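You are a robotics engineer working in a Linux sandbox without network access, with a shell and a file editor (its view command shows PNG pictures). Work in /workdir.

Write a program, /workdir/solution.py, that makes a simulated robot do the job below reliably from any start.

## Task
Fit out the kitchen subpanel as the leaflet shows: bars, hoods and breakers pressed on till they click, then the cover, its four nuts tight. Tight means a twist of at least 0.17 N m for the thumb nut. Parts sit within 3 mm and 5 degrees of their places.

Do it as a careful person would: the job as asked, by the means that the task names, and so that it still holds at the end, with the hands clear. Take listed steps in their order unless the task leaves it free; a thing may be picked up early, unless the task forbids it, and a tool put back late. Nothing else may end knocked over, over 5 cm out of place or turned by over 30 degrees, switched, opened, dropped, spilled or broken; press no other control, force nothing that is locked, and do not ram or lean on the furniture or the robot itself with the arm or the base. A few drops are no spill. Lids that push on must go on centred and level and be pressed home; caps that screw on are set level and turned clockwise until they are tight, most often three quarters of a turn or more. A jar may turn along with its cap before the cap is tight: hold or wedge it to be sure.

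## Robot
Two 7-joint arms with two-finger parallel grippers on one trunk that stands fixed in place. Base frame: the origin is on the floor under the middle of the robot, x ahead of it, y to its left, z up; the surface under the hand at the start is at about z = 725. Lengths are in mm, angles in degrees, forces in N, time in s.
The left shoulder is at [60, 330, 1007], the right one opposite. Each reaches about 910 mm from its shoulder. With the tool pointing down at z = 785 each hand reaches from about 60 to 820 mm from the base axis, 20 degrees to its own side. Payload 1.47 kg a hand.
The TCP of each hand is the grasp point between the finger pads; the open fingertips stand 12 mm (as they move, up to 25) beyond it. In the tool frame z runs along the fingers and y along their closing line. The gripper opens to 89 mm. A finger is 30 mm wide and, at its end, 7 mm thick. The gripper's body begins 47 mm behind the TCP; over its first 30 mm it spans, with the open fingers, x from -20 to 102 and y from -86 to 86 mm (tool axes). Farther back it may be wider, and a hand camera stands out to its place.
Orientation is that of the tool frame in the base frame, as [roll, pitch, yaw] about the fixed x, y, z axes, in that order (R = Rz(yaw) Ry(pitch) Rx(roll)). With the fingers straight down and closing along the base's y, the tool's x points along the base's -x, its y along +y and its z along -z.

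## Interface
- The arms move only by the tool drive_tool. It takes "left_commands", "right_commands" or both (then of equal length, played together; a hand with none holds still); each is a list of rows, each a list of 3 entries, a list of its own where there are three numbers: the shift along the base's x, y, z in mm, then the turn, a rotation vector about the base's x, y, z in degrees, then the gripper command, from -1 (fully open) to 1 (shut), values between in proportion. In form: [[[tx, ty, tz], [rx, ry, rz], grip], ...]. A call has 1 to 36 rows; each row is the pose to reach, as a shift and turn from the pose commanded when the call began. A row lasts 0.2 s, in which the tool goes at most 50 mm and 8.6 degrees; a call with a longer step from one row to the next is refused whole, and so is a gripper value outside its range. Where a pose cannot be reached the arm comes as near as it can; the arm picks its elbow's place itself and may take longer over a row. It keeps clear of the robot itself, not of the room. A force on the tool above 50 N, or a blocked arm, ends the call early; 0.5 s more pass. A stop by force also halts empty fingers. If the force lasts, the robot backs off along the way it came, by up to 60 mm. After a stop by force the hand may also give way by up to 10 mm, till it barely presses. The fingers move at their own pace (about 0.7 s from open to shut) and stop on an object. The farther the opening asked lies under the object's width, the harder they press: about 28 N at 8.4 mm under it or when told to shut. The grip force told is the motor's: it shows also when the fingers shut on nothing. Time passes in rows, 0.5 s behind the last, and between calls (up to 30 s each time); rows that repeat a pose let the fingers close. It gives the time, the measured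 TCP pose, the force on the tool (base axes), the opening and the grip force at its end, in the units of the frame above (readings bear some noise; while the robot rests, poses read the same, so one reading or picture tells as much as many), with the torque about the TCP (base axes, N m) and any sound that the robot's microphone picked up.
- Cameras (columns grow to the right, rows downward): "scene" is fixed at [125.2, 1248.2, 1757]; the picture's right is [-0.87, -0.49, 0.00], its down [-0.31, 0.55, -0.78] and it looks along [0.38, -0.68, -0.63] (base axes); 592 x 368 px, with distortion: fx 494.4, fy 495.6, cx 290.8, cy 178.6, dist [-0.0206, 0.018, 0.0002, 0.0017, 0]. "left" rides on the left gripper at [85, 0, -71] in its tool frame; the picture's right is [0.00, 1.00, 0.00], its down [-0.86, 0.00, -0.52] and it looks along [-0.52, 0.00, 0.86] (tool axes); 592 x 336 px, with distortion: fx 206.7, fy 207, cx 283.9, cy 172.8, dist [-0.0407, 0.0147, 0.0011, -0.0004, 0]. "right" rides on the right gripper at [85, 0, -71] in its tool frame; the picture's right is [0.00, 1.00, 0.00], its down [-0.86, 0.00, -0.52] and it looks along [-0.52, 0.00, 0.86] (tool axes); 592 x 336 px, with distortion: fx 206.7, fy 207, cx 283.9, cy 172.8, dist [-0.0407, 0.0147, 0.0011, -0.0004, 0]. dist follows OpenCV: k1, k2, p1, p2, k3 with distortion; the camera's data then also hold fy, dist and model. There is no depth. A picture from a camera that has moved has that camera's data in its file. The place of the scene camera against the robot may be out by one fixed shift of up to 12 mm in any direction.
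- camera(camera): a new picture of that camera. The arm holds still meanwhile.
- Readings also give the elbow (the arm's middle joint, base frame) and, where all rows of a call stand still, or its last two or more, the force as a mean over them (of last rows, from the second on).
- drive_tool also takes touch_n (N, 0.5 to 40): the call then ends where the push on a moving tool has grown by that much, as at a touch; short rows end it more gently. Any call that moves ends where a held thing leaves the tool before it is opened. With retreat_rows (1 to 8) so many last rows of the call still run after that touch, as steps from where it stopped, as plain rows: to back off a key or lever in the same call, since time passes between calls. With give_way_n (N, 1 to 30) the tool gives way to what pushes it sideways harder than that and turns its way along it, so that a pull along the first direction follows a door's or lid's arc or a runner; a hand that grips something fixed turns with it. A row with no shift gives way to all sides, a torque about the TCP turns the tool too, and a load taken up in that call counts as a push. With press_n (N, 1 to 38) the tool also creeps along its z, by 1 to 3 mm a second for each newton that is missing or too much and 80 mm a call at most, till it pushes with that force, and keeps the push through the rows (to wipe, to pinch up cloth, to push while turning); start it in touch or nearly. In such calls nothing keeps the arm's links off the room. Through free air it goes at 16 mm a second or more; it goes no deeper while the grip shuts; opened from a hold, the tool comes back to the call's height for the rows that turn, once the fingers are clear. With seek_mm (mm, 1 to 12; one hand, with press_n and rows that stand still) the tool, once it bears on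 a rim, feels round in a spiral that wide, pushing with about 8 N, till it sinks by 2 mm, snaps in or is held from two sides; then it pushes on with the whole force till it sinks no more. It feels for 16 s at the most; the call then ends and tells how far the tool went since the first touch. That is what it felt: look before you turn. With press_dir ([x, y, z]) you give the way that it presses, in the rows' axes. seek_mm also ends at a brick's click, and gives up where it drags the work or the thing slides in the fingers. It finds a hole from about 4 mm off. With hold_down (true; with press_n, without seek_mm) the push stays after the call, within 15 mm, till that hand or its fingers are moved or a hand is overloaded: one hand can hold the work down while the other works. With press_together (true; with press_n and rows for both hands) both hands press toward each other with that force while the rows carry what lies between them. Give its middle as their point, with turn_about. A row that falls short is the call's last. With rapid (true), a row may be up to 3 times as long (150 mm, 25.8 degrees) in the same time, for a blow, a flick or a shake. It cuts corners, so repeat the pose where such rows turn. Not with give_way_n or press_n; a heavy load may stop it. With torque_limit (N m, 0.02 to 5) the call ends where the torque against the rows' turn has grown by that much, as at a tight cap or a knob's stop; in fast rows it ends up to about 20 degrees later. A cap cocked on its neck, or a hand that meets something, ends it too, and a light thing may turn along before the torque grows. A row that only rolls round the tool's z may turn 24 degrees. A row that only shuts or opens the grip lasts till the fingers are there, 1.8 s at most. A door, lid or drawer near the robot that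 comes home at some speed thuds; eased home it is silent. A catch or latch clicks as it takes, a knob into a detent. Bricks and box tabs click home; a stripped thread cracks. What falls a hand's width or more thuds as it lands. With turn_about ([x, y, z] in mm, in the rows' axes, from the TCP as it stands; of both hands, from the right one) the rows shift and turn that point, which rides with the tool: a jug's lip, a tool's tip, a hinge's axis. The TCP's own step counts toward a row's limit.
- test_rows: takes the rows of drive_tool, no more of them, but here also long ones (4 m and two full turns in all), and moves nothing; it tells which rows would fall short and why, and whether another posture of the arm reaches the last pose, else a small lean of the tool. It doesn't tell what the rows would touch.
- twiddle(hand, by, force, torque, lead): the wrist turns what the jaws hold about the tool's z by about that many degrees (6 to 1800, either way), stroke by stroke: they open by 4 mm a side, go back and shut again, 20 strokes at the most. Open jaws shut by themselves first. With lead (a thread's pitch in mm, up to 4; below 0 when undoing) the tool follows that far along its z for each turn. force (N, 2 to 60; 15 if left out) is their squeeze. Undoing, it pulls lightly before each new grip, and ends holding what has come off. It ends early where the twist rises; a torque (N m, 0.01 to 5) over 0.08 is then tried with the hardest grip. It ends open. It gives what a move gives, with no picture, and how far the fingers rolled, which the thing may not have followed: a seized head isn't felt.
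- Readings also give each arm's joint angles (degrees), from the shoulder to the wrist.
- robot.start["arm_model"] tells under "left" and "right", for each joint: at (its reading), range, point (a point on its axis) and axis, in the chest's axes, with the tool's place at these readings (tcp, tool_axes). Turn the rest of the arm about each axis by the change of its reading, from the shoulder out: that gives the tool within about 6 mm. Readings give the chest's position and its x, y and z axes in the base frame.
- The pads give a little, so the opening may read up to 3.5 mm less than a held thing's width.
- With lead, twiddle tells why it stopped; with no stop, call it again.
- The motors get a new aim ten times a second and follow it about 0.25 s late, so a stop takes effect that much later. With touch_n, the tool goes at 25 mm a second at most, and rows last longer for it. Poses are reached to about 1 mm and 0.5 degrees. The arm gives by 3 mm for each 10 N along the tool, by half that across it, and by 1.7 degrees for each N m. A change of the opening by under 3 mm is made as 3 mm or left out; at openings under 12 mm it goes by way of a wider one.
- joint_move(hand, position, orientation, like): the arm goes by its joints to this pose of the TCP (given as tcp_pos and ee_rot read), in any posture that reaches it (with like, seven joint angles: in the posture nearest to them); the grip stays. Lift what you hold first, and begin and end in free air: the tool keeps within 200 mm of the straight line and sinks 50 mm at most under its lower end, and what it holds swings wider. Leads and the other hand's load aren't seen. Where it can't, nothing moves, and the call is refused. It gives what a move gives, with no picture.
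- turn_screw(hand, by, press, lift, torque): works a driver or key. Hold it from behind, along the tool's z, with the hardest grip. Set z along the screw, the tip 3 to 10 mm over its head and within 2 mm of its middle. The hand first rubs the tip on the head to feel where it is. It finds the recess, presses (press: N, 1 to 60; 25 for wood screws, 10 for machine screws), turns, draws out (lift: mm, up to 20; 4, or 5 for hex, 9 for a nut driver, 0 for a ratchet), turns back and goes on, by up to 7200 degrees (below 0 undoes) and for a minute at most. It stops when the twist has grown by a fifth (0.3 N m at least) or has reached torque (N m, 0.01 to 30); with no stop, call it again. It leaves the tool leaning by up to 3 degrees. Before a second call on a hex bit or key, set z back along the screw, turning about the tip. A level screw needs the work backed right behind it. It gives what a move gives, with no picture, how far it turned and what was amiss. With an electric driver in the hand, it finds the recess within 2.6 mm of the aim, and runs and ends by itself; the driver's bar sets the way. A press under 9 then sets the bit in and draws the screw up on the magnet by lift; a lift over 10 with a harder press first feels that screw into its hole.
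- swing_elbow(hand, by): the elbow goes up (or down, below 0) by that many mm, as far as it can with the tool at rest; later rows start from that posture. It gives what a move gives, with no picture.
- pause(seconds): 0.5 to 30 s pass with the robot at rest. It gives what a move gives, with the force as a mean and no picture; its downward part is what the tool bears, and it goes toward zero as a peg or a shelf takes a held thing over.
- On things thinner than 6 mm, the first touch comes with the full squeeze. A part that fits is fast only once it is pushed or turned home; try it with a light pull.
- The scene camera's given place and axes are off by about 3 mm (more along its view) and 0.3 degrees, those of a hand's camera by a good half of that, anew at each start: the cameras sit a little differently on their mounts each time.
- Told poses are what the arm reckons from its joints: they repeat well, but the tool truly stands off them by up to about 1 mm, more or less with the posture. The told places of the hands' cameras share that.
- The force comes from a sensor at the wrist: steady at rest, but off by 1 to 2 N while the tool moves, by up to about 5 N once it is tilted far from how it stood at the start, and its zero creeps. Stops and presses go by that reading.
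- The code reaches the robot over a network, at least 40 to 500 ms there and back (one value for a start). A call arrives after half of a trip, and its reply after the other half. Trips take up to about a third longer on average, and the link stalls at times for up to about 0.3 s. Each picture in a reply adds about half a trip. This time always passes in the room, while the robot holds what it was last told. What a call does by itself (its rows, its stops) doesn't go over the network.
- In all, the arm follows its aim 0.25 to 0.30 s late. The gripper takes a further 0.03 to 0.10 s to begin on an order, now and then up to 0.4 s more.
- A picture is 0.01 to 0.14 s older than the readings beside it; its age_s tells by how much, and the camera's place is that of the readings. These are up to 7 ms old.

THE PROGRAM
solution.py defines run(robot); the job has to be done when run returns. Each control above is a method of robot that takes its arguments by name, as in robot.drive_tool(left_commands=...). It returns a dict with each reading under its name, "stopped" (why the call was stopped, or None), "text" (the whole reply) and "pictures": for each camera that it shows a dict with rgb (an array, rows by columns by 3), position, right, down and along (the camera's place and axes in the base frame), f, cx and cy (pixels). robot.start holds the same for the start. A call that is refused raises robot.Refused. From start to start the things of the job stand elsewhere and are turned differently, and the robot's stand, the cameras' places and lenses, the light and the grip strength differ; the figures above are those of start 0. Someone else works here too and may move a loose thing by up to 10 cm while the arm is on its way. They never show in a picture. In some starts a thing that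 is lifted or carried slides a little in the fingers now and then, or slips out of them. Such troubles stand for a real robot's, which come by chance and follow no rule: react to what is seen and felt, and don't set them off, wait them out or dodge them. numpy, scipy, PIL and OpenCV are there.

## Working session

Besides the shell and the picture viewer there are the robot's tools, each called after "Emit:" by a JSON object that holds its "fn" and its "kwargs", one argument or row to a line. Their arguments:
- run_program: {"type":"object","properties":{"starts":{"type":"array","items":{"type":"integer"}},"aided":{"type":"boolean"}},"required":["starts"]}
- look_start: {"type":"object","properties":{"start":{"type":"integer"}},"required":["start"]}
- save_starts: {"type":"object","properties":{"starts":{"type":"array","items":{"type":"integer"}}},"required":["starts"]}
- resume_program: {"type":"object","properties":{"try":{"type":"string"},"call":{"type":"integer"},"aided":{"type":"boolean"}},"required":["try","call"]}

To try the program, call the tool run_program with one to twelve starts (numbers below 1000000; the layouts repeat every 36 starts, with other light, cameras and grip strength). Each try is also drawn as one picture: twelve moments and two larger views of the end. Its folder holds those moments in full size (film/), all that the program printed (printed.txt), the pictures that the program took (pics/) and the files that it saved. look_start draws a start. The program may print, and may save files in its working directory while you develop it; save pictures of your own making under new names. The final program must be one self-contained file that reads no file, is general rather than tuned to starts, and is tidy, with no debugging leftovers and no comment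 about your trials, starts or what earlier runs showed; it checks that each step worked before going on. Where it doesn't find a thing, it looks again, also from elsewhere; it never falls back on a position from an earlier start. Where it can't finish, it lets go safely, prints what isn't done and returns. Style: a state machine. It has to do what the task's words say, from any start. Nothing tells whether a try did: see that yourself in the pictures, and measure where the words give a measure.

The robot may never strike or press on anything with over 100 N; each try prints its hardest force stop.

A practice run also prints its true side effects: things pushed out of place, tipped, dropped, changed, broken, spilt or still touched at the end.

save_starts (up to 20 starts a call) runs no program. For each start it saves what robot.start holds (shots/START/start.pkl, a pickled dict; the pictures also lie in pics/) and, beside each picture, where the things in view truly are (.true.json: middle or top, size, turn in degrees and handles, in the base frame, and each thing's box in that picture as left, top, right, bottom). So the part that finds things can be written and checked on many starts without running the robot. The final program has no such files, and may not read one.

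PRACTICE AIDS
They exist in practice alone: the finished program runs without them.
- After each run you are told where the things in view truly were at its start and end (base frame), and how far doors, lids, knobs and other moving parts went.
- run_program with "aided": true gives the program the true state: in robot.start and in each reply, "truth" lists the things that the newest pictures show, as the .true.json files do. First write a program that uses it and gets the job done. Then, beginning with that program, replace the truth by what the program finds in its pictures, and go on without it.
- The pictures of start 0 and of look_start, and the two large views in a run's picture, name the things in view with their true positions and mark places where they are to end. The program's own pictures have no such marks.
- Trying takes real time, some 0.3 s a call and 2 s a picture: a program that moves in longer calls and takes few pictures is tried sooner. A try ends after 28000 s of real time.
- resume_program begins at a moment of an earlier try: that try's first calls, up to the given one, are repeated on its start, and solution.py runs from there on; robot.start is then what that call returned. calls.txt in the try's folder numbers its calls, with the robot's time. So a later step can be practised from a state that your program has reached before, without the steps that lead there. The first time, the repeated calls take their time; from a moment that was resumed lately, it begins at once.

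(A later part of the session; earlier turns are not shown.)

Emit:
{"fn": "run_program", "kwargs": {
  "starts": [146,144,145,10,12,14,15,16,17,18,19,20]
}}

```text
start 146: the program ran to its end; ended at 2595 s after 930 calls; force stops 0; side effects: none; picture: runs/043_start146/film.png
truly, at the start (base frame, mm): subpanel enclosure middle [707.0, 153.0, 764.0], turned 92.0 degrees; panel cover middle [623.0, 562.0, 739.0], turned 2.0 degrees; neutral bar middle [512.0, 102.0, 734.0], turned 24.0 degrees; ground bar middle [586.0, 388.0, 734.0], turned -114.0 degrees; lug hood middle [488.0, 306.0, 734.0], turned 54.0 degrees; lug hood middle [515.0, 206.0, 734.0], turned 73.0 degrees; double breaker middle [747.0, -298.0, 750.0], turned -71.0 degrees; ground fault breaker middle [530.0, -27.0, 737.0], turned -146.0 degrees; single breaker middle [436.0, -56.0, 737.0], turned -157.0 degrees; single breaker middle [796.0, -130.0, 737.0], turned 26.0 degrees; ground fault breaker middle [631.0, -257.0, 737.0], turned 164.0 degrees; single breaker middle [491.0, -200.0, 737.0], turned 172.0 degrees; single breaker middle [660.0, -136.0, 737.0], turned -81.0 degrees; thumb nut middle [552.0, 258.0, 733.0], turned -27.0 degrees; thumb nut middle [431.0, 205.0, 733.0], turned -67.0 degrees; thumb nut middle [635.0, -47.0, 733.0], turned -140.0 degrees
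truly, at the end (base frame, mm): subpanel enclosure middle [634.0, 227.0, 764.0], turned 86.0 degrees; panel cover middle [634.0, 228.0, 802.0], turned 86.0 degrees; double breaker middle [665.0, 172.0, 775.0], turned 87.0 degrees; ground fault breaker middle [673.0, 287.0, 775.0], turned 86.0 degrees; single breaker middle [671.0, 261.0, 775.0], turned 86.0 degrees; single breaker middle [676.0, 337.0, 775.0], turned 87.0 degrees; ground fault breaker middle [668.0, 211.0, 775.0], turned 86.0 degrees; single breaker middle [674.0, 312.0, 775.0], turned 87.0 degrees; single breaker middle [669.0, 236.0, 775.0], turned 86.0 degrees; thumb nut middle [555.0, 375.0, 798.0], turned -92.0 degrees; thumb nut middle [730.0, 364.0, 798.0], turned -59.0 degrees; thumb nut middle [537.0, 90.0, 798.0], turned -147.0 degrees
40 Setback in hand_over: the neutral bar doesn't sit in the fingers as it should
169 inject ('panel', 'pull')
Setback in pull: injected
203 inject ('grasp', 'sight', 'hood')
Setback in insert: injected
295 inject ('panel', 'sight')
Setback in insert: injected
435 inject ('grasp', 'sight', 'single breaker')
Setback in insert: injected
499 inject ('grasp', 'hand_over', 'single breaker')
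Setback in hand_over: injected
548 inject ('holds', 'hand_over')
Setback in hand_over: the fingers missed the single breaker
588 Setback in pick: something is in the way at the single breaker
732 inject ('holds', 'pick')
Setback in pick: the fingers missed the cover
762 inject ('panel', 'pick')
Setback in pick: injected
799 inject ('grasp', 'sight', 'cover')
Setback in insert: injected
930 The subpanel is fitted out.
left: 0 t 2595.2 real 2856

start 144: the program ran to its end; ended at 2047 s after 763 calls; force stops 0; side effects: none; picture: runs/043_start144/film.png
truly, at the start (base frame, mm): subpanel enclosure middle [675.0, 187.0, 764.0], turned -96.0 degrees; panel cover middle [687.0, 593.0, 739.0], turned 83.0 degrees; neutral bar middle [486.0, 90.0, 734.0], turned -106.0 degrees; ground bar middle [504.0, 284.0, 736.0], turned -89.0 degrees; lug hood middle [490.0, 489.0, 734.0], turned -96.0 degrees; lug hood middle [580.0, -51.0, 734.0], turned -47.0 degrees; double breaker middle [464.0, -88.0, 750.0], turned -1.0 degrees; ground fault breaker middle [599.0, -120.0, 737.0], turned -56.0 degrees; single breaker middle [583.0, -315.0, 737.0], turned -45.0 degrees; single breaker middle [506.0, -208.0, 737.0], turned 123.0 degrees; ground fault breaker middle [856.0, -110.0, 737.0], turned -131.0 degrees; single breaker middle [744.0, -118.0, 737.0], turned 51.0 degrees; single breaker middle [706.0, -306.0, 737.0], turned -112.0 degrees; thumb nut middle [471.0, 369.0, 733.0], turned 62.0 degrees; thumb nut middle [519.0, 203.0, 733.0], turned -52.0 degrees; thumb nut middle [451.0, 240.0, 733.0], turned 57.0 degrees
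truly, at the end (base frame, mm): subpanel enclosure middle [629.0, 202.0, 764.0], turned -96.0 degrees; panel cover middle [628.0, 203.0, 802.0], turned -96.0 degrees; double breaker middle [600.0, 258.0, 775.0], turned -97.0 degrees; ground fault breaker middle [596.0, 220.0, 775.0], turned -97.0 degrees; single breaker middle [590.0, 169.0, 775.0], turned -96.0 degrees; single breaker middle [585.0, 119.0, 775.0], turned -96.0 degrees; ground fault breaker middle [587.0, 144.0, 775.0], turned -96.0 degrees; single breaker middle [582.0, 94.0, 775.0], turned -96.0 degrees; single breaker middle [593.0, 195.0, 775.0], turned -97.0 degrees; thumb nut middle [558.0, 354.0, 798.0], turned -40.0 degrees; thumb nut middle [526.0, 69.0, 798.0], turned -168.0 degrees; thumb nut middle [733.0, 334.0, 798.0], turned 148.0 degrees
36 Setback in pick: something is in the way at the neutral bar
103 inject ('holds', 'pick')
Setback in pick: the fingers missed the ground bar
159 inject ('grasp', 'sight', 'hood')
Setback in insert: injected
332 Setback in hand_over: the single breaker slipped out
399 inject ('grasp', 'hand_over', 'single breaker')
Setback in hand_over: injected
545 inject ('panel', 'pull')
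Setback in pull: injected
583 inject ('grasp', 'sight', 'cover')
Setback in insert: injected
646 inject ('grasp', 'sight', 'nut')
Setback in insert: injected
650 Setback in put_down: the nut slipped out
763 The subpanel is fitted out.
left: 0 t 2046.7 real 2387

start 145: the program ran to its end; ended at 2121 s after 831 calls; force stops 0; side effects: none; picture: runs/043_start145/film.png
truly, at the start (base frame, mm): subpanel enclosure middle [667.0, 324.0, 764.0], turned -93.0 degrees; panel cover middle [640.0, 658.0, 739.0], turned -8.0 degrees; neutral bar middle [505.0, -7.0, 734.0], turned -96.0 degrees; ground bar middle [458.0, 472.0, 734.0], turned 76.0 degrees; lug hood middle [459.0, 122.0, 734.0], turned -66.0 degrees; lug hood middle [576.0, 85.0, 734.0], turned 153.0 degrees; double breaker middle [825.0, -126.0, 750.0], turned -64.0 degrees; ground fault breaker middle [592.0, -17.0, 737.0], turned 136.0 degrees; single breaker middle [458.0, 255.0, 737.0], turned -69.0 degrees; single breaker middle [473.0, -113.0, 737.0], turned -4.0 degrees; ground fault breaker middle [760.0, 92.0, 737.0], turned -111.0 degrees; single breaker middle [773.0, -9.0, 737.0], turned 175.0 degrees; single breaker middle [590.0, -186.0, 737.0], turned -97.0 degrees; thumb nut middle [426.0, 334.0, 733.0], turned -132.0 degrees; thumb nut middle [472.0, 386.0, 733.0], turned -11.0 degrees; thumb nut middle [441.0, 52.0, 733.0], turned -177.0 degrees
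truly, at the end (base frame, mm): subpanel enclosure middle [653.0, 324.0, 764.0], turned -93.0 degrees; panel cover middle [652.0, 324.0, 802.0], turned -93.0 degrees; double breaker middle [620.0, 378.0, 775.0], turned -93.0 degrees; ground fault breaker middle [619.0, 340.0, 775.0], turned -93.0 degrees; single breaker middle [616.0, 289.0, 775.0], turned -93.0 degrees; single breaker middle [614.0, 238.0, 775.0], turned -93.0 degrees; ground fault breaker middle [615.0, 264.0, 775.0], turned -93.0 degrees; single breaker middle [613.0, 213.0, 775.0], turned -92.0 degrees; single breaker middle [617.0, 314.0, 775.0], turned -93.0 degrees; thumb nut middle [747.0, 462.0, 798.0], turned -149.0 degrees; thumb nut middle [558.0, 185.0, 798.0], turned -39.0 degrees; thumb nut middle [572.0, 470.0, 798.0], turned -123.0 degrees; thumb nut middle [734.0, 177.0, 798.0], turned -78.0 degrees
40 Setback in hand_over: the neutral bar doesn't sit in the other hand as it should
128 inject ('grasp', 'hand_over', 'ground bar')
Setback in hand_over: injected
182 inject ('panel', 'sight')
Setback in insert: injected
222 inject ('holds', 'pick')
Setback in pick: the fingers missed the ground bar
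434 inject ('grasp', 'sight', 'single breaker')
Setback in insert: injected
563 inject ('descend', 'put_down')
Setback in put_down: something lies where the single breaker was to go
640 inject ('panel', 'pull')
Setback in pull: injected
676 inject ('grasp', 'sight', 'cover')
Setback in insert: injected
713 inject ('panel', 'pick')
Setback in pick: injected
831 The subpanel is fitted out.
left: 0 t 2121.0 real 2535

start 10: the program ran to its end; ended at 1073 s after 476 calls; force stops 0; side effects: none; picture: runs/043_start10/film.png
truly, at the start (base frame, mm): subpanel enclosure middle [655.0, 210.0, 764.0], turned -90.0 degrees; panel cover middle [645.0, 648.0, 739.0], turned 179.0 degrees; neutral bar middle [481.0, -181.0, 734.0], turned -172.0 degrees; ground bar middle [504.0, 425.0, 734.0], turned -165.0 degrees; lug hood middle [466.0, 179.0, 734.0], turned 51.0 degrees; lug hood middle [421.0, -108.0, 734.0], turned 140.0 degrees; double breaker middle [656.0, -138.0, 750.0], turned -167.0 degrees; ground fault breaker middle [503.0, 66.0, 737.0], turned -155.0 degrees; single breaker middle [612.0, -27.0, 737.0], turned 100.0 degrees; single breaker middle [735.0, -263.0, 737.0], turned -18.0 degrees; ground fault breaker middle [486.0, -36.0, 737.0], turned 115.0 degrees; single breaker middle [784.0, -89.0, 737.0], turned -34.0 degrees; single breaker middle [627.0, -302.0, 737.0], turned 30.0 degrees; thumb nut middle [485.0, 289.0, 733.0], turned -134.0 degrees; thumb nut middle [431.0, 280.0, 733.0], turned -3.0 degrees; thumb nut middle [444.0, 66.0, 733.0], turned 61.0 degrees
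truly, at the end (base frame, mm): subpanel enclosure middle [655.0, 210.0, 764.0], turned -90.0 degrees; panel cover middle [645.0, 648.0, 739.0], turned 179.0 degrees; neutral bar middle [529.0, 137.0, 750.0], turned -103.0 degrees; ground bar middle [504.0, 425.0, 734.0], turned -165.0 degrees; lug hood middle [466.0, 179.0, 734.0], turned 51.0 degrees; lug hood middle [421.0, -108.0, 734.0], turned 140.0 degrees; double breaker middle [656.0, -138.0, 750.0], turned -167.0 degrees; ground fault breaker middle [503.0, 65.0, 737.0], turned 108.0 degrees; single breaker middle [612.0, -27.0, 737.0], turned 100.0 degrees; single breaker middle [735.0, -263.0, 737.0], turned -18.0 degrees; ground fault breaker middle [486.0, -36.0, 737.0], turned 115.0 degrees; single breaker middle [784.0, -89.0, 737.0], turned -34.0 degrees; single breaker middle [627.0, -302.0, 737.0], turned 30.0 degrees; thumb nut middle [485.0, 289.0, 733.0], turned -134.0 degrees; thumb nut middle [431.0, 280.0, 733.0], turned -3.0 degrees; thumb nut middle [444.0, 66.0, 733.0], turned 61.0 degrees
47 Setback in insert: the neutral bar doesn't sit in the fingers as it should
55 inject ('descend', 'put_down')
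108 Setback in hand_over: the hands touched
151 inject ('grasp', 'hand_over', 'neutral bar')
Setback in hand_over: injected
199 Setback in hand_over: the hands touched
247 Setback in hand_over: the neutral bar doesn't sit in the other hand as it should
285 Setback in pick: the neutral bar is not where it was
326 Setback in hand_over: the neutral bar doesn't sit in the other hand as it should
374 Setback in hand_over: the neutral bar doesn't sit in the other hand as it should
429 Setback in pick: something is in the way at the neutral bar
471 Setback in hand_over: the hands touched
473 Not done: neutral bar, ground bar, hood, hood, double breaker, ground fault breaker, ground fault breaker, single breaker, single breaker, single brea
left: 16 t 1073.2 real 1344

start 12: the program ran to its end; ended at 1842 s after 875 calls; force stops 0; side effects: sub hood0 on the floor; picture: runs/043_start12/film.png
truly, at the start (base frame, mm): subpanel enclosure middle [663.0, 119.0, 764.0], turned -89.0 degrees; panel cover middle [599.0, 494.0, 739.0], turned -61.0 degrees; neutral bar middle [520.0, 20.0, 734.0], turned -90.0 degrees; ground bar middle [519.0, 240.0, 736.0], turned -98.0 degrees; lug hood middle [596.0, -77.0, 734.0], turned 24.0 degrees; lug hood middle [430.0, -201.0, 734.0], turned 81.0 degrees; double breaker middle [781.0, -224.0, 750.0], turned 95.0 degrees; ground fault breaker middle [507.0, -287.0, 737.0], turned 53.0 degrees; single breaker middle [579.0, -172.0, 737.0], turned 148.0 degrees; single breaker middle [743.0, -379.0, 737.0], turned -86.0 degrees; ground fault breaker middle [680.0, -112.0, 737.0], turned -13.0 degrees; single breaker middle [622.0, -288.0, 737.0], turned -87.0 degrees; single breaker middle [563.0, -381.0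, 737.0], turned 81.0 degrees; thumb nut middle [445.0, 178.0, 733.0], turned -138.0 degrees; thumb nut middle [428.0, -33.0, 733.0], turned 96.0 degrees; thumb nut middle [437.0, -150.0, 733.0], turned -26.0 degrees
truly, at the end (base frame, mm): subpanel enclosure middle [652.0, 119.0, 764.0], turned -88.0 degrees; panel cover middle [599.0, 494.0, 739.0], turned -61.0 degrees; neutral bar middle [703.0, 175.0, 770.0], turned 92.0 degrees; ground bar middle [706.0, 55.0, 770.0], turned -88.0 degrees; lug hood middle [638.0, 234.0, 771.0], turned -178.0 degrees; double breaker middle [781.0, -224.0, 750.0], turned 95.0 degrees; ground fault breaker middle [507.0, -287.0, 737.0], turned 53.0 degrees; single breaker middle [579.0, -172.0, 737.0], turned 148.0 degrees; single breaker middle [743.0, -379.0, 737.0], turned -86.0 degrees; ground fault breaker middle [680.0, -112.0, 737.0], turned -13.0 degrees; single breaker middle [622.0, -288.0, 737.0], turned -87.0 degrees; single breaker middle [563.0, -381.0, 737.0], turned 81.0 degrees; thumb nut middle [445.0, 178.0, 733.0], turned -138.0 degrees; thumb nut middle [428.0, -33.0, 733.0], turned 96.0 degrees; thumb nut middle [437.0, -150.0, 733.0], turned -26.0 degrees; thumb nut middle [496.0, -112.0, 733.0], turned 53.0 degrees
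48 inject ('panel', 'pull')
Setback in pull: injected
160 inject ('holds', 'pick')
Setback in pick: the fingers missed the neutral bar
194 Setback in pick: the fingers missed the neutral bar
280 Setback in insert: the hood slipped out
349 Setback in fish: the fallen hood doesn't come out
411 Setback in put_down: the hood slipped out
479 Setback in choose: no way to go on with the hood
545 Setback in choose: no way to go on with the hood
611 Setback in choose: no way to go on with the hood
677 Setback in choose: no way to go on with the hood
743 Setback in choose: no way to go on with the hood
809 Setback in choose: no way to go on with the hood
875 Setback in choose: no way to go on with the hood
875 Not done: hood, double breaker, ground fault breaker, ground fault breaker, single breaker, single breaker, single breaker, single breaker, cover, nut
left: 13 t 1841.6 real 2104

start 14: the program ran to its end; ended at 2041 s after 799 calls; force stops 0; side effects: none; picture: runs/043_start14/film.png
truly, at the start (base frame, mm): subpanel enclosure middle [685.0, 222.0, 764.0], turned -93.0 degrees; panel cover middle [605.0, 602.0, 739.0], turned 6.0 degrees; neutral bar middle [471.0, -20.0, 734.0], turned -23.0 degrees; ground bar middle [532.0, 325.0, 734.0], turned -101.0 degrees; lug hood middle [463.0, 322.0, 734.0], turned 133.0 degrees; lug hood middle [458.0, -104.0, 734.0], turned 83.0 degrees; double breaker middle [714.0, -20.0, 750.0], turned 108.0 degrees; ground fault breaker middle [539.0, -124.0, 737.0], turned 58.0 degrees; single breaker middle [595.0, 0.0, 737.0], turned 145.0 degrees; single breaker middle [736.0, -137.0, 737.0], turned -173.0 degrees; ground fault breaker middle [523.0, -305.0, 737.0], turned 68.0 degrees; single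 breaker middle [642.0, -294.0, 737.0], turned -103.0 degrees; single breaker middle [484.0, 129.0, 737.0], turned 130.0 degrees; thumb nut middle [499.0, 420.0, 733.0], turned -150.0 degrees; thumb nut middle [448.0, 433.0, 733.0], turned -135.0 degrees; thumb nut middle [499.0, 210.0, 733.0], turned 31.0 degrees
truly, at the end (base frame, mm): subpanel enclosure middle [641.0, 235.0, 764.0], turned -94.0 degrees; panel cover middle [640.0, 236.0, 802.0], turned -94.0 degrees; double breaker middle [609.0, 290.0, 775.0], turned -94.0 degrees; ground fault breaker middle [602.0, 176.0, 775.0], turned -94.0 degrees; single breaker middle [604.0, 201.0, 775.0], turned -93.0 degrees; single breaker middle [605.0, 226.0, 775.0], turned -94.0 degrees; ground fault breaker middle [607.0, 252.0, 775.0], turned -94.0 degrees; single breaker middle [600.0, 150.0, 775.0], turned -94.0 degrees; single breaker middle [599.0, 125.0, 775.0], turned -94.0 degrees; thumb nut middle [562.0, 383.0, 798.0], turned -156.0 degrees; thumb nut middle [719.0, 87.0, 798.0], turned 168.0 degrees; thumb nut middle [738.0, 372.0, 798.0], turned 24.0 degrees; thumb nut middle [544.0, 98.0, 798.0], turned 160.0 degrees
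45 Setback in hand_over: the neutral bar doesn't sit in the other hand as it should
130 Setback in hand_over: the ground bar slipped out
286 inject ('holds', 'hand_over')
Setback in hand_over: the fingers missed the ground fault breaker
293 inject ('descend', 'put_down')
Setback in put_down: something lies where the ground fault breaker was to go
410 Setback in insert: the single breaker slipped out
460 inject ('panel', 'sight')
Setback in insert: injected
631 inject ('grasp', 'sight', 'cover')
Setback in insert: injected
692 inject ('grasp', 'sight', 'nut')
Setback in insert: injected
799 The subpanel is fitted out.
left: 0 t 2040.6 real 2468

start 15: the program ran to its end; ended at 2226 s after 830 calls; force stops 1, the hardest at 53 N; side effects: none; picture: runs/043_start15/film.png
truly, at the start (base frame, mm): subpanel enclosure middle [739.0, 162.0, 764.0], turned -100.0 degrees; panel cover middle [655.0, 592.0, 739.0], turned 7.0 degrees; neutral bar middle [617.0, -86.0, 734.0], turned 109.0 degrees; ground bar middle [554.0, 210.0, 736.0], turned -82.0 degrees; lug hood middle [619.0, 424.0, 734.0], turned -40.0 degrees; lug hood middle [510.0, 233.0, 734.0], turned 98.0 degrees; double breaker middle [558.0, -311.0, 750.0], turned -168.0 degrees; ground fault breaker middle [509.0, -205.0, 737.0], turned -151.0 degrees; single breaker middle [489.0, -106.0, 737.0], turned 39.0 degrees; single breaker middle [839.0, -67.0, 737.0], turned 35.0 degrees; ground fault breaker middle [729.0, -93.0, 737.0], turned 7.0 degrees; single breaker middle [675.0, -354.0, 737.0], turned -13.0 degrees; single breaker middle [770.0, -235.0, 737.0], turned 154.0 degrees; thumb nut middle [551.0, 360.0, 733.0], turned 110.0 degrees; thumb nut middle [480.0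, 402.0, 733.0], turned -121.0 degrees; thumb nut middle [515.0, 69.0, 733.0], turned -44.0 degrees
truly, at the end (base frame, mm): subpanel enclosure middle [608.0, 133.0, 764.0], turned -95.0 degrees; panel cover middle [608.0, 133.0, 802.0], turned -95.0 degrees; double breaker middle [577.0, 189.0, 775.0], turned -95.0 degrees; ground fault breaker middle [568.0, 75.0, 775.0], turned -95.0 degrees; single breaker middle [572.0, 125.0, 775.0], turned -95.0 degrees; single breaker middle [563.0, 24.0, 775.0], turned -95.0 degrees; ground fault breaker middle [574.0, 151.0, 775.0], turned -95.0 degrees; single breaker middle [570.0, 100.0, 775.0], turned -95.0 degrees; single breaker middle [566.0, 49.0, 775.0], turned -95.0 degrees; thumb nut middle [508.0, -2.0, 798.0], turned 107.0 degrees; thumb nut middle [532.0, 283.0, 798.0], turned -158.0 degrees; thumb nut middle [708.0, 268.0, 798.0], turned -68.0 degrees
63 Setback in hand_over: the neutral bar doesn't sit in the other hand as it should
113 inject ('holds', 'hand_over')
Setback in hand_over: the fingers missed the neutral bar
119 inject ('descend', 'put_down')
Setback in put_down: something lies where the neutral bar was to go
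192 inject ('panel', 'sight')
Setback in insert: injected
232 inject ('holds', 'pick')
Setback in pick: the fingers missed the ground bar
377 inject ('grasp', 'sight', 'ground fault breaker')
Setback in insert: injected
615 inject ('panel', 'pull')
Setback in pull: injected
666 inject ('panel', 'pick')
Setback in pick: injected
702 inject ('grasp', 'sight', 'cover')
Setback in insert: injected
830 The subpanel is fitted out.
left: 0 t 2225.8 real 2637

start 16: the program ran to its end; ended at 2127 s after 857 calls; force stops 0; side effects: none; picture: runs/043_start16/film.png
truly, at the start (base frame, mm): subpanel enclosure middle [676.0, 225.0, 764.0], turned -86.0 degrees; panel cover middle [607.0, 611.0, 739.0], turned 116.0 degrees; neutral bar middle [499.0, 17.0, 734.0], turned 167.0 degrees; ground bar middle [519.0, 302.0, 734.0], turned 111.0 degrees; lug hood middle [504.0, 78.0, 734.0], turned -32.0 degrees; lug hood middle [439.0, -51.0, 734.0], turned 77.0 degrees; double breaker middle [681.0, -278.0, 750.0], turned 12.0 degrees; ground fault breaker middle [618.0, -173.0, 737.0], turned -152.0 degrees; single breaker middle [492.0, -148.0, 737.0], turned 70.0 degrees; single breaker middle [836.0, -45.0, 737.0], turned -119.0 degrees; ground fault breaker middle [650.0, -32.0, 737.0], turned -24.0 degrees; single breaker middle [459.0, -311.0, 737.0], turned 63.0 degrees; single breaker middle [791.0, -175.0, 737.0], turned -63.0 degrees; thumb nut middle [505.0, 385.0, 733.0], turned -174.0 degrees; thumb nut middle [474.0, 207.0, 733.0], turned -156.0 degrees; thumb nut middle [524.0, 225.0, 733.0], turned 77.0 degrees
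truly, at the end (base frame, mm): subpanel enclosure middle [633.0, 246.0, 764.0], turned -88.0 degrees; panel cover middle [634.0, 245.0, 802.0], turned -88.0 degrees; double breaker middle [596.0, 297.0, 775.0], turned -88.0 degrees; ground fault breaker middle [597.0, 259.0, 775.0], turned -88.0 degrees; single breaker middle [598.0, 234.0, 775.0], turned -88.0 degrees; single breaker middle [601.0, 158.0, 775.0], turned -88.0 degrees; ground fault breaker middle [600.0, 183.0, 775.0], turned -88.0 degrees; single breaker middle [599.0, 208.0, 775.0], turned -88.0 degrees; single breaker middle [602.0, 132.0, 775.0], turned -88.0 degrees; thumb nut middle [726.0, 107.0, 798.0], turned 121.0 degrees; thumb nut middle [551.0, 100.0, 798.0], turned 179.0 degrees; thumb nut middle [715.0, 392.0, 798.0], turned 15.0 degrees; thumb nut middle [539.0, 386.0, 798.0], turned 159.0 degrees
36 Setback in pick: something is in the way at the neutral bar
112 inject ('holds', 'hand_over')
Setback in hand_over: the fingers missed the ground bar
169 inject ('panel', 'sight')
Setback in insert: injected
280 inject ('grasp', 'sight', 'double breaker')
Setback in insert: injected
388 inject ('grasp', 'sight', 'ground fault breaker')
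Setback in insert: injected
582 inject ('descend', 'put_down')
Setback in put_down: something lies where the nut was to go
623 Setback in put_down: the nut slipped out
666 inject ('panel', 'pick')
Setback in pick: injected
755 Setback in pick: the fingers missed the nut
857 The subpanel is fitted out.
left: 0 t 2126.9 real 2455

start 17: the program ran to its end; ended at 2896 s after 1067 calls; force stops 0; side effects: none; picture: runs/043_start17/film.png
truly, at the start (base frame, mm): subpanel enclosure middle [663.0, 191.0, 764.0], turned -92.0 degrees; panel cover middle [639.0, 542.0, 739.0], turned 93.0 degrees; neutral bar middle [481.0, -67.0, 734.0], turned 47.0 degrees; ground bar middle [519.0, 237.0, 736.0], turned -93.0 degrees; lug hood middle [492.0, 386.0, 734.0], turned 40.0 degrees; lug hood middle [518.0, 142.0, 734.0], turned -165.0 degrees; double breaker middle [676.0, -303.0, 750.0], turned 48.0 degrees; ground fault breaker middle [585.0, -135.0, 758.0], turned -94.0 degrees; single breaker middle [546.0, -318.0, 737.0], turned -135.0 degrees; single breaker middle [699.0, -45.0, 737.0], turned 146.0 degrees; ground fault breaker middle [581.0, -64.0, 737.0], turned -57.0 degrees; single breaker middle [795.0, -188.0, 737.0], turned 99.0 degrees; single breaker middle [647.0, -196.0, 737.0], turned -48.0 degrees; thumb nut middle [418.0, 384.0, 733.0], turned 124.0 degrees; thumb nut middle [502.0, 15.0, 733.0], turned -36.0 degrees; thumb nut middle [460.0, 224.0, 733.0], turned -159.0 degrees
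truly, at the end (base frame, mm): subpanel enclosure middle [615.0, 207.0, 764.0], turned -90.0 degrees; panel cover middle [614.0, 208.0, 802.0], turned -90.0 degrees; double breaker middle [580.0, 259.0, 775.0], turned -90.0 degrees; ground fault breaker middle [580.0, 221.0, 775.0], turned -89.0 degrees; single breaker middle [580.0, 195.0, 775.0], turned -89.0 degrees; single breaker middle [581.0, 119.0, 775.0], turned -90.0 degrees; ground fault breaker middle [581.0, 145.0, 775.0], turned -89.0 degrees; single breaker middle [581.0, 94.0, 775.0], turned -89.0 degrees; single breaker middle [580.0, 170.0, 775.0], turned -90.0 degrees; thumb nut middle [702.0, 350.0, 798.0], turned -119.0 degrees; thumb nut middle [528.0, 63.0, 798.0], turned -103.0 degrees; thumb nut middle [704.0, 64.0, 798.0], turned -177.0 degrees; thumb nut middle [526.0, 349.0, 798.0], turned 175.0 degrees
40 Setback in hand_over: the neutral bar doesn't sit in the fingers as it should
136 Setback in insert: the hood doesn't sit in the fingers as it should
176 inject ('holds', 'pick')
Setback in pick: the fingers missed the hood
255 Setback in insert: the hood doesn't go into its seat
329 Setback in insert: the double breaker slipped out
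486 inject ('grasp', 'hand_over', 'ground fault breaker')
Setback in hand_over: injected
561 inject ('grasp', 'hand_over', 'single breaker')
Setback in hand_over: injected
603 Setback in hand_over: the single breaker slipped out
639 Setback in hand_over: the single breaker slipped out
772 Setback in hand_over: the single breaker slipped out
841 inject ('panel', 'pull')
Setback in pull: injected
948 Setback in insert: the nut slipped out
983 Setback in put_down: the nut slipped out
1067 The subpanel is fitted out.
left: 0 t 2895.7 real 3384

start 18: the program ran to its end; ended at 2364 s after 952 calls; force stops 0; side effects: none; picture: runs/043_start18/film.png
truly, at the start (base frame, mm): subpanel enclosure middle [655.0, 110.0, 764.0], turned -90.0 degrees; panel cover middle [583.0, 523.0, 739.0], turned -137.0 degrees; neutral bar middle [537.0, -300.0, 734.0], turned -31.0 degrees; ground bar middle [456.0, 126.0, 734.0], turned -165.0 degrees; lug hood middle [450.0, -97.0, 734.0], turned -139.0 degrees; lug hood middle [505.0, 243.0, 734.0], turned 16.0 degrees; double breaker middle [720.0, -145.0, 750.0], turned -139.0 degrees; ground fault breaker middle [427.0, -251.0, 737.0], turned -128.0 degrees; single breaker middle [511.0, -129.0, 737.0], turned -156.0 degrees; single breaker middle [665.0, -251.0, 737.0], turned 144.0 degrees; ground fault breaker middle [611.0, -121.0, 737.0], turned -42.0 degrees; single breaker middle [727.0, -375.0, 737.0], turned 49.0 degrees; single breaker middle [818.0, -257.0, 737.0], turned 53.0 degrees; thumb nut middle [617.0, 304.0, 733.0], turned 25.0 degrees; thumb nut middle [440.0, 288.0, 733.0], turned -145.0 degrees; thumb nut middle [516.0, 73.0, 733.0], turned -14.0 degrees
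truly, at the end (base frame, mm): subpanel enclosure middle [613.0, 99.0, 764.0], turned -90.0 degrees; panel cover middle [612.0, 99.0, 802.0], turned -90.0 degrees; double breaker middle [578.0, 151.0, 775.0], turned -90.0 degrees; ground fault breaker middle [578.0, 113.0, 775.0], turned -90.0 degrees; single breaker middle [578.0, 88.0, 775.0], turned -90.0 degrees; single breaker middle [578.0, 12.0, 774.0], turned -89.0 degrees; ground fault breaker middle [578.0, 37.0, 775.0], turned -90.0 degrees; single breaker middle [578.0, 63.0, 775.0], turned -90.0 degrees; single breaker middle [578.0, -14.0, 775.0], turned -90.0 degrees; thumb nut middle [701.0, 242.0, 798.0], turned -21.0 degrees; thumb nut middle [525.0, -44.0, 798.0], turned 142.0 degrees; thumb nut middle [701.0, -44.0, 798.0], turned -142.0 degrees; thumb nut middle [525.0, 242.0, 798.0], turned -116.0 degrees
54 Setback in pick: something is in the way at the neutral bar
90 inject ('grasp', 'hand_over', 'neutral bar')
Setback in hand_over: injected
132 Setback in hand_over: the neutral bar doesn't sit in the fingers as it should
523 inject ('panel', 'pick')
Setback in pick: injected
564 inject ('grasp', 'lay', 'cover')
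Setback in lay: injected
624 Setback in insert: the nut slipped out
697 Setback in insert: the nut slipped out
732 Setback in put_down: the nut slipped out
900 inject ('panel', 'sight')
Setback in insert: injected
952 The subpanel is fitted out.
left: 0 t 2364.4 real 2693

start 19: the program ran to its end; ended at 796 s after 404 calls; force stops 0; side effects: sub neutral on the floor; picture: runs/043_start19/film.png
truly, at the start (base frame, mm): subpanel enclosure middle [732.0, 116.0, 764.0], turned -90.0 degrees; panel cover middle [641.0, 489.0, 739.0], turned -110.0 degrees; neutral bar middle [482.0, -62.0, 734.0], turned 92.0 degrees; ground bar middle [562.0, 239.0, 734.0], turned -148.0 degrees; lug hood middle [577.0, 51.0, 734.0], turned -9.0 degrees; lug hood middle [539.0, -96.0, 734.0], turned 103.0 degrees; double breaker middle [738.0, -182.0, 750.0], turned -57.0 degrees; ground fault breaker middle [771.0, -352.0, 737.0], turned 79.0 degrees; single breaker middle [875.0, -270.0, 737.0], turned -55.0 degrees; single breaker middle [871.0, -120.0, 737.0], turned 38.0 degrees; ground fault breaker middle [579.0, -164.0, 737.0], turned 129.0 degrees; single breaker middle [628.0, -248.0, 758.0], turned -83.0 degrees; single breaker middle [597.0, -363.0, 737.0], turned 108.0 degrees; thumb nut middle [570.0, -15.0, 733.0], turned 78.0 degrees; thumb nut middle [499.0, 117.0, 733.0], turned -127.0 degrees; thumb nut middle [552.0, 95.0, 733.0], turned -9.0 degrees
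truly, at the end (base frame, mm): subpanel enclosure middle [639.0, 103.0, 764.0], turned -90.0 degrees; panel cover middle [641.0, 489.0, 739.0], turned -110.0 degrees; neutral bar middle [939.0, -636.0, 9.0], turned -65.0 degrees; ground bar middle [491.0, 638.0, 734.0], turned -90.0 degrees; lug hood middle [492.0, -303.0, 734.0], turned 0.0 degrees; lug hood middle [539.0, -96.0, 734.0], turned 103.0 degrees; double breaker middle [738.0, -182.0, 750.0], turned -57.0 degrees; ground fault breaker middle [771.0, -352.0, 737.0], turned 79.0 degrees; single breaker middle [875.0, -270.0, 737.0], turned -55.0 degrees; single breaker middle [871.0, -120.0, 737.0], turned 38.0 degrees; ground fault breaker middle [579.0, -164.0, 737.0], turned 129.0 degrees; single breaker middle [628.0, -248.0, 758.0], turned -83.0 degrees; single breaker middle [597.0, -363.0, 737.0], turned 108.0 degrees; thumb nut middle [491.0, -384.0, 733.0], turned 45.0 degrees; thumb nut middle [499.0, 117.0, 733.0], turned -127.0 degrees; thumb nut middle [489.0, 295.0, 733.0], turned 32.0 degrees
105 Setback in insert: the neutral bar doesn't sit in the fingers as it should
153 Setback in hand_over: the neutral bar doesn't sit in the other hand as it should
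191 Setback in pick: the neutral bar is not where it was
232 Setback in hand_over: the neutral bar doesn't sit in the other hand as it should
275 Setback in hand_over: the neutral bar doesn't sit in the fingers as it should
312 Setback in pick: the neutral bar is not where it was
348 Setback in hand_over: the neutral bar doesn't sit in the fingers as it should
350 Setback in recover: no way to put the neutral bar down from where it was held
397 Setback in hand_over: the neutral bar doesn't sit in the other hand as it should
400 Setback in recover: no way to put the neutral bar down from where it was held
403 Not done: neutral bar, ground bar, hood, hood, double breaker, ground fault breaker, ground fault breaker, single breaker, single breaker, single brea
left: 16 t 796.0 real 1070

start 20: the program ran to its end; ended at 2009 s after 725 calls; force stops 0; side effects: none; picture: runs/043_start20/film.png
truly, at the start (base frame, mm): subpanel enclosure middle [685.0, 294.0, 764.0], turned -95.0 degrees; panel cover middle [624.0, 700.0, 739.0], turned 170.0 degrees; neutral bar middle [487.0, 261.0, 734.0], turned 2.0 degrees; ground bar middle [518.0, 462.0, 734.0], turned -132.0 degrees; lug hood middle [591.0, 88.0, 734.0], turned 95.0 degrees; lug hood middle [542.0, 38.0, 734.0], turned 55.0 degrees; double breaker middle [468.0, 115.0, 750.0], turned -23.0 degrees; ground fault breaker middle [623.0, -38.0, 737.0], turned 46.0 degrees; single breaker middle [744.0, -226.0, 737.0], turned 142.0 degrees; single breaker middle [483.0, -96.0, 737.0], turned 91.0 degrees; ground fault breaker middle [459.0, 1.0, 737.0], turned 94.0 degrees; single breaker middle [557.0, -265.0, 737.0], turned 152.0 degrees; single breaker middle [628.0, -125.0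, 758.0], turned -74.0 degrees; thumb nut middle [478.0, 529.0, 733.0], turned 97.0 degrees; thumb nut middle [472.0, 334.0, 733.0], turned -175.0 degrees; thumb nut middle [708.0, 43.0, 733.0], turned 131.0 degrees
truly, at the end (base frame, mm): subpanel enclosure middle [652.0, 294.0, 764.0], turned -95.0 degrees; panel cover middle [651.0, 294.0, 802.0], turned -95.0 degrees; double breaker middle [622.0, 350.0, 775.0], turned -95.0 degrees; ground fault breaker middle [611.0, 236.0, 775.0], turned -95.0 degrees; single breaker middle [607.0, 186.0, 775.0], turned -95.0 degrees; single breaker middle [616.0, 287.0, 775.0], turned -95.0 degrees; ground fault breaker middle [618.0, 312.0, 775.0], turned -95.0 degrees; single breaker middle [609.0, 211.0, 775.0], turned -95.0 degrees; single breaker middle [614.0, 261.0, 775.0], turned -95.0 degrees; thumb nut middle [551.0, 160.0, 798.0], turned 168.0 degrees; thumb nut middle [753.0, 429.0, 798.0], turned -32.0 degrees; thumb nut middle [577.0, 445.0, 798.0], turned 31.0 degrees
40 Setback in hand_over: the neutral bar doesn't sit in the other hand as it should
307 inject ('grasp', 'sight', 'single breaker')
Setback in insert: injected
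461 inject ('panel', 'pick')
Setback in pick: injected
566 Setback in insert: the nut slipped out
603 inject ('descend', 'put_down')
Setback in put_down: something lies where the nut was to go
680 inject ('holds', 'pick')
Setback in pick: the fingers missed the nut
725 The subpanel is fitted out.
left: 0 t 2009.2 real 2303
```

```bash
cd /workdir; for r in 10 19; do grep -E "^(PLAN|!!|   align a...._neu)" runs/043_start$r/log.txt | head -48 | cut -c1-190; echo; done
```

```text
!! flipped the belief
PLAN neutral bar right cost 12.0 w22 at [ 523.5 -177.3  755. ] tilt 0 up [ 0. -1.  0.] -> HO [515.8 102.  864.7] g2 [12.  0. 32.] (-55, 53, 34) [707.2 252.9 791. ] tilt 0 up [0. 0. 1.]
   align a0030_neutral met 0.39 moved [-0.2 -0.   0.4] [-0.  -0.  -0.1] err  yaw -172.22 
   align a0033_neutral met 0.39 moved [ 0.3  0.9 -0.2] [ 0.  -0.   0.1] err  yaw -172.43 
   align a0035_neutral met 0.34 moved [ 0.1 -0.5  5.1] [-0.  -0.7  0.1] err  yaw -30.32 
   align a0038_neutral met 0.35 moved [ 2.   2.8 -4.6] [-0.1  0.5 -0.1] err  yaw -29.94 
   align a0042_neutral met 0.37 moved [-0.6 -0.5 -0.1] [0. 0. 0.] err  yaw -30.17 
   align a0047_neutral met 0.34 moved [-0.1 -0.   1.3] [ 0.   0.5 -0.1] err  yaw -89.94 
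!! Setback in insert: the neutral bar doesn't sit in the fingers as it should
   align a0052_neutral met 0.25 moved [-0.1  0.2  0.9] [-0.   0.6 -0. ] err  yaw 0.02 
!! injected ('descend', 'put_down')
!! inject ('descend', 'put_down')
PLAN neutral bar left cost 7.5 w22 at [648.  460.1 755. ] tilt 0 up [0. 1. 0.] -> None [ 486.8 -180.8  755. ] tilt 0 up [0. 1. 0.]
   align a0084_neutral met 0.30 moved [-1.  -2.4  0.3] [-0.   0.  -0.5] err  yaw 179.86 
   align a0087_neutral met 0.36 moved [-1.6  0.  -0.1] [-0. -0.  0.] err  yaw -179.82 
   align a0089_neutral met 0.35 moved [ 0.1 -0.2 -0.8] [-0.  -1.3  0. ] err  yaw -150.45 
PLAN neutral bar right cost 11.0 w22 at [ 523.3 -159.8  755. ] tilt 0 up [0. 1. 0.] -> HO [520.  102.6 862.6] g2 [12.  0. 32.] (-55, 53, 34) [707.2 276.8 791. ] tilt 0 up [0. 0. 1.]
   align a0097_neutral met 0.40 moved [ 0.2 -2.5  0.2] [-0.   0.  -0.1] err  yaw -149.84 
   align a0100_neutral met 0.40 moved [-2.8 -0.7 -0.1] [-0.   0.   0.1] err  yaw -149.56 
   align a0102_neutral met 0.50 moved [-0.1 -0.9  3.9] [-0.   1.1  0. ] err  yaw 179.32 
   align a0105_neutral met 0.30 moved [1.3 1.2 2.5] [ 0.   0.7 -0. ] err  yaw 178.87 
!! Setback in hand_over: the hands touched
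   align a0113_neutral met 0.44 moved [ 0.   0.5 -0.2] [ 0.  -0.  -0.1] err  yaw -179.82 
PLAN neutral bar right cost 12.0 w22 at [ 515.5 -246.6  755. ] tilt 0 up [ 0. -1.  0.] -> HO [515.8 102.  864.7] g2 [12.  0. 32.] (-55, 53, 34) [707.2 253.1 791. ] tilt 0 up [0. 0. 1.]
   align a0146_neutral met 0.44 moved [-1.3  6.5  0.2] [0.  0.  0.5] err  yaw 179.81 
   align a0149_neutral met 0.36 moved [-2.9  0.2 -0.1] [ 0.   0.  -0.1] err  yaw 179.46 
!! injected ('grasp', 'hand_over', 'neutral bar')
!! inject ('grasp', 'hand_over', 'neutral bar')
   align a0155_neutral met 0.31 moved [ 0.1 -0.4 -2.2] [-0.  -0.9 -0. ] err  yaw -149.71 
PLAN neutral bar right cost 11.0 w22 at [ 567.8 -117.8  755. ] tilt 0 up [0. 1. 0.] -> HO [520.  102.6 862.6] g2 [12.  0. 32.] (-55, 53, 34) [707.3 277.  791. ] tilt 0 up [0. 0. 1.]
   align a0188_neutral met 0.41 moved [-4.  -4.1  0.2] [-0.   0.   0.1] err  yaw -150.11 
   align a0191_neutral met 0.35 moved [ 0.5 -0.6 -0. ] [-0. -0.  0.] err  yaw -150.24 
   align a0193_neutral met 0.32 moved [-0.2 -0.1  2. ] [-0.   1.6  0. ] err  yaw 178.78 
   align a0196_neutral met 0.30 moved [3.2 2.3 4. ] [-0.1  1.1  0. ] err  yaw 178.00 
!! Setback in hand_over: the hands touched
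   align a0204_neutral met 0.40 moved [-0.1 -0.2  0.1] [-0.   0.9 -0. ] err  yaw 179.92 
PLAN neutral bar right cost 12.0 w22 at [ 513.1 -308.3  755. ] tilt 0 up [ 0. -1.  0.] -> HO [515.8 102.  864.7] g2 [12.  0. 32.] (-55, 53, 34) [707.1 252.8 791. ] tilt 0 up [0. 0. 1.]
   align a0237_neutral met 0.46 moved [-3.7  0.3  0.3] [-0.   0.   0.1] err  yaw 179.91 
   align a0240_neutral met 0.32 moved [-1.5  0.2 -0.1] [ 0.   0.  -0.1] err  yaw 179.66 
   align a0242_neutral met 0.29 moved [-0.1 -0.9 -2. ] [ 0.  -1.5  0.1] err  yaw -30.65 
   align a0245_neutral met 0.32 moved [ 2.2  1.4 -2.2] [ 0.1  1.2 -0.1] err  yaw -30.00 
!! Setback in hand_over: the neutral bar doesn't sit in the other hand as it should
   align a0252_neutral met 0.30 moved [-0.   0.  -0.4] [0.  1.1 0. ] err  yaw -149.40 
PLAN neutral bar right cost 11.1 w22 at [ 565.2 -197.1  755. ] tilt 0 up [0. 1. 0.] -> HO [520.  102.6 862.6] g2 [12.  0. 32.] (-55, 53, 34) [707.1 276.8 791. ] tilt 0 up [0. 0. 1.]
   align a0285_neutral met 0.30 moved [-0.3 -4.6 -0.3] [-0.  -0.   0.1] err  yaw -150.40 
!! Setback in pick: the neutral bar is not where it was
PLAN neutral bar right cost 11.1 w22 at [ 565.8 -200.   755. ] tilt 0 up [0. 1. 0.] -> HO [520.  102.6 862.6] g2 [12.  0. 32.] (-55, 53, 34) [707.2 276.8 791. ] tilt 0 up [0. 0. 1.]
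   align a0316_neutral met 0.43 moved [ 1.2 -0.  -0.2] [-0.  -0.  -0.3] err  yaw -150.74 

!! flipped the belief
PLAN nut left cost 4.2 w24 at [551.1  95.6 753.9] tilt 0 up [0. 0. 1.] -> None [489.3 295.5 753.9] tilt 0 up [0. 0. 1.]
PLAN hood right cost 3.4 w23 at [575.8  51.8 756.9] tilt 0 up [0. 0. 1.] -> None [ 490.8 -303.   756.9] tilt 0 up [0. 0. 1.]
PLAN nut right cost 5.2 w24 at [570.  -13.5 753.9] tilt 0 up [0. 0. 1.] -> None [ 489.3 -384.5  753.9] tilt 0 up [0. 0. 1.]
PLAN ground bar left cost 7.0 w22 at [561.1 238.8 755. ] tilt 0 up [0. 1. 0.] -> None [489.8 636.5 755. ] tilt 0 up [0. 1. 0.]
PLAN enclosure left cost 0.8 w3 at [628.2 117.2 796.5] tilt 0 up [0. 0. 1.] -> None [528.2  97.2 796.5] tilt 0 up [0. 0. 1.]
PLAN neutral bar right cost 11.4 w22 at [ 482.2 -103.6  755. ] tilt 0 up [0. 1. 0.] -> HO [520.   -7.4 862.6] g2 [-12.   0.  32.] (-55, 53, 34) [692.8 145.1 791. ] tilt 0 up [0. 0. 1.]
   align a0089_neutral met 0.32 moved [ 6.1  3.2 -0.1] [ 0.  -0.  -0.2] err  yaw -88.34 
   align a0092_neutral met 0.16 moved [-3.1 -0.8 -0.3] [0.  0.1 0. ] err  yaw -88.02 
   align a0094_neutral met 0.31 moved [-0.1 -1.2 -2.4] [-0.  -0.1  0.1] err  yaw -179.86 
   align a0097_neutral met 0.46 moved [-3.5 -2.3  3.9] [ 0.   0.1 -0.1] err  yaw -179.87 
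   align a0101_neutral met 0.38 moved [-1.3  0.  -0.1] [ 0. -0.  0.] err  yaw -179.82 
   align a0105_neutral met 0.35 moved [ 0.8 -0.6 -1.6] [ 0.  -2.3 -0. ] err  yaw 89.80 
!! Setback in insert: the neutral bar doesn't sit in the fingers as it should
   align a0110_neutral met 0.33 moved [ 0.1 -0.5  1.2] [-0.  -0.6 -0. ] err  yaw 90.04 
PLAN neutral bar right cost 11.5 w22 at [ 491.8 -166.5  755. ] tilt 0 up [0. 1. 0.] -> HO [520.  102.6 862.6] g2 [12.  0. 32.] (-55, 53, 34) [691.8 169.7 791. ] tilt 0 up [0. 0. 1.]
   align a0143_neutral met 0.41 moved [-0.   2.9  0.1] [ 0.   0.  -0.1] err  yaw 90.04 
   align a0146_neutral met 0.36 moved [-2.4 -0.2 -0.1] [-0. -0. -0.] err  yaw 90.01 
   align a0148_neutral met 0.37 moved [-0.2 -0.   1.5] [-0.  1. -0.] err  yaw 179.13 
   align a0151_neutral met 0.32 moved [ 0.9  0.8 -1.3] [ 0.1 -1.1 -0. ] err  yaw 179.89 
!! Setback in hand_over: the neutral bar doesn't sit in the other hand as it should
   align a0158_neutral met 0.27 moved [ 0.1 -0.1 -0.8] [-0.  -2.7 -0. ] err  yaw 90.13 
PLAN neutral bar right cost 12.6 w22 at [ 490.3 -110.4  755. ] tilt 0 up [0. 1. 0.] -> HO [520.  102.6 862.6] g2 [12.  0. 32.] (-55, 53, 34) [691.7 169.4 791. ] tilt 0 up [0. 0. 1.]
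   align a0191_neutral met 0.29 moved [4.7 2.1 0.4] [0.  0.  2.9] err  yaw 93.51 
!! Setback in pick: the neutral bar is not where it was
PLAN neutral bar right cost 12.3 w22 at [ 490.6 -110.3  752. ] tilt 0 up [0. 1. 0.] -> HO [520.  102.6 862.6] g2 [12.  0. 32.] (-55, 53, 34) [691.5 169.8 791. ] tilt 0 up [0. 0. 1.]
   align a0222_neutral met 0.37 moved [0.2 2.9 0.1] [ 0.   0.  -0.4] err  yaw 90.29 
   align a0225_neutral met 0.34 moved [-2.6 -0.1 -0.1] [-0.   0.  -0.1] err  yaw 90.17 
   align a0227_neutral met 0.37 moved [-0.2 -0.4  1.7] [-0.   1.3 -0. ] err  yaw 178.91 
   align a0230_neutral met 0.22 moved [0.9 1.3 1.3] [-0.1  0.6 -0. ] err  yaw 178.54 
!! Setback in hand_over: the neutral bar doesn't sit in the other hand as it should
   align a0237_neutral met 0.26 moved [-0.1  0.2  1. ] [0.  0.1 0. ] err  yaw -179.54 
PLAN neutral bar right cost 10.6 w22 at [ 700.6 -301.8  752. ] tilt 0 up [0. 1. 0.] -> HO [520.  102.6 862.6] g2 [12.  0. 32.] (-55, 53, 34) [691.7 169.6 791. ] tilt 0 up [0. 0. 1.]
   align a0270_neutral met 0.35 moved [-3.9 -2.  -0.2] [-0.  -0.  -0.4] err  yaw 179.95 
   align a0273_neutral met 0.33 moved [-2.6 -0.2 -0.1] [-0.  0.  0.] err  yaw 179.85 
   align a0275_neutral met 0.22 moved [-0.2 -1.   1.2] [-0.   1.8  0.1] err  yaw 178.93 
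!! Setback in hand_over: the neutral bar doesn't sit in the fingers as it should
   align a0279_neutral met 0.27 moved [ 0.  -0.5 -3.6] [-0.   1.   0.1] err  yaw -90.43 
PLAN neutral bar right cost 11.5 w22 at [649.2 -96.  755. ] tilt 0 up [0. 1. 0.] -> HO [520.  102.6 862.6] g2 [12.  0. 32.] (-55, 53, 34) [691.7 169.7 791. ] tilt 0 up [0. 0. 1.]
   align a0312_neutral met 0.29 moved [-6.1 -4.2  0.1] [ 0.   0.  -0.1] err  yaw -90.16 
!! Setback in pick: the neutral bar is not where it was
PLAN neutral bar right cost 11.5 w22 at [649.1 -95.7 755. ] tilt 0 up [0. 1. 0.] -> HO [520.  102.6 862.6] g2 [12.  0. 32.] (-55, 53, 34) [691.7 169.7 791. ] tilt 0 up [0. 0. 1.]
   align a0343_neutral met 0.41 moved [-5.8  2.7 -0.2] [ 0.   0.  -0.2] err  yaw -90.18 
   align a0346_neutral met 0.19 moved [ 1.8 -0.9 -0. ] [-0.   0.   0.1] err  yaw -90.38 
   align a0348_neutral met 0.22 moved [ 0.2 -0.8  1.4] [-0.  -0.9  0.1] err  yaw -179.50 
!! Setback in hand_over: the neutral bar doesn't sit in the fingers as it should
!! Setback in recover: no way to put the neutral bar down from where it was held
   align a0354_neutral met 0.27 moved [-0.  -0.5 -1.2] [-0.   0.4  0.1] err  yaw 90.00 
```

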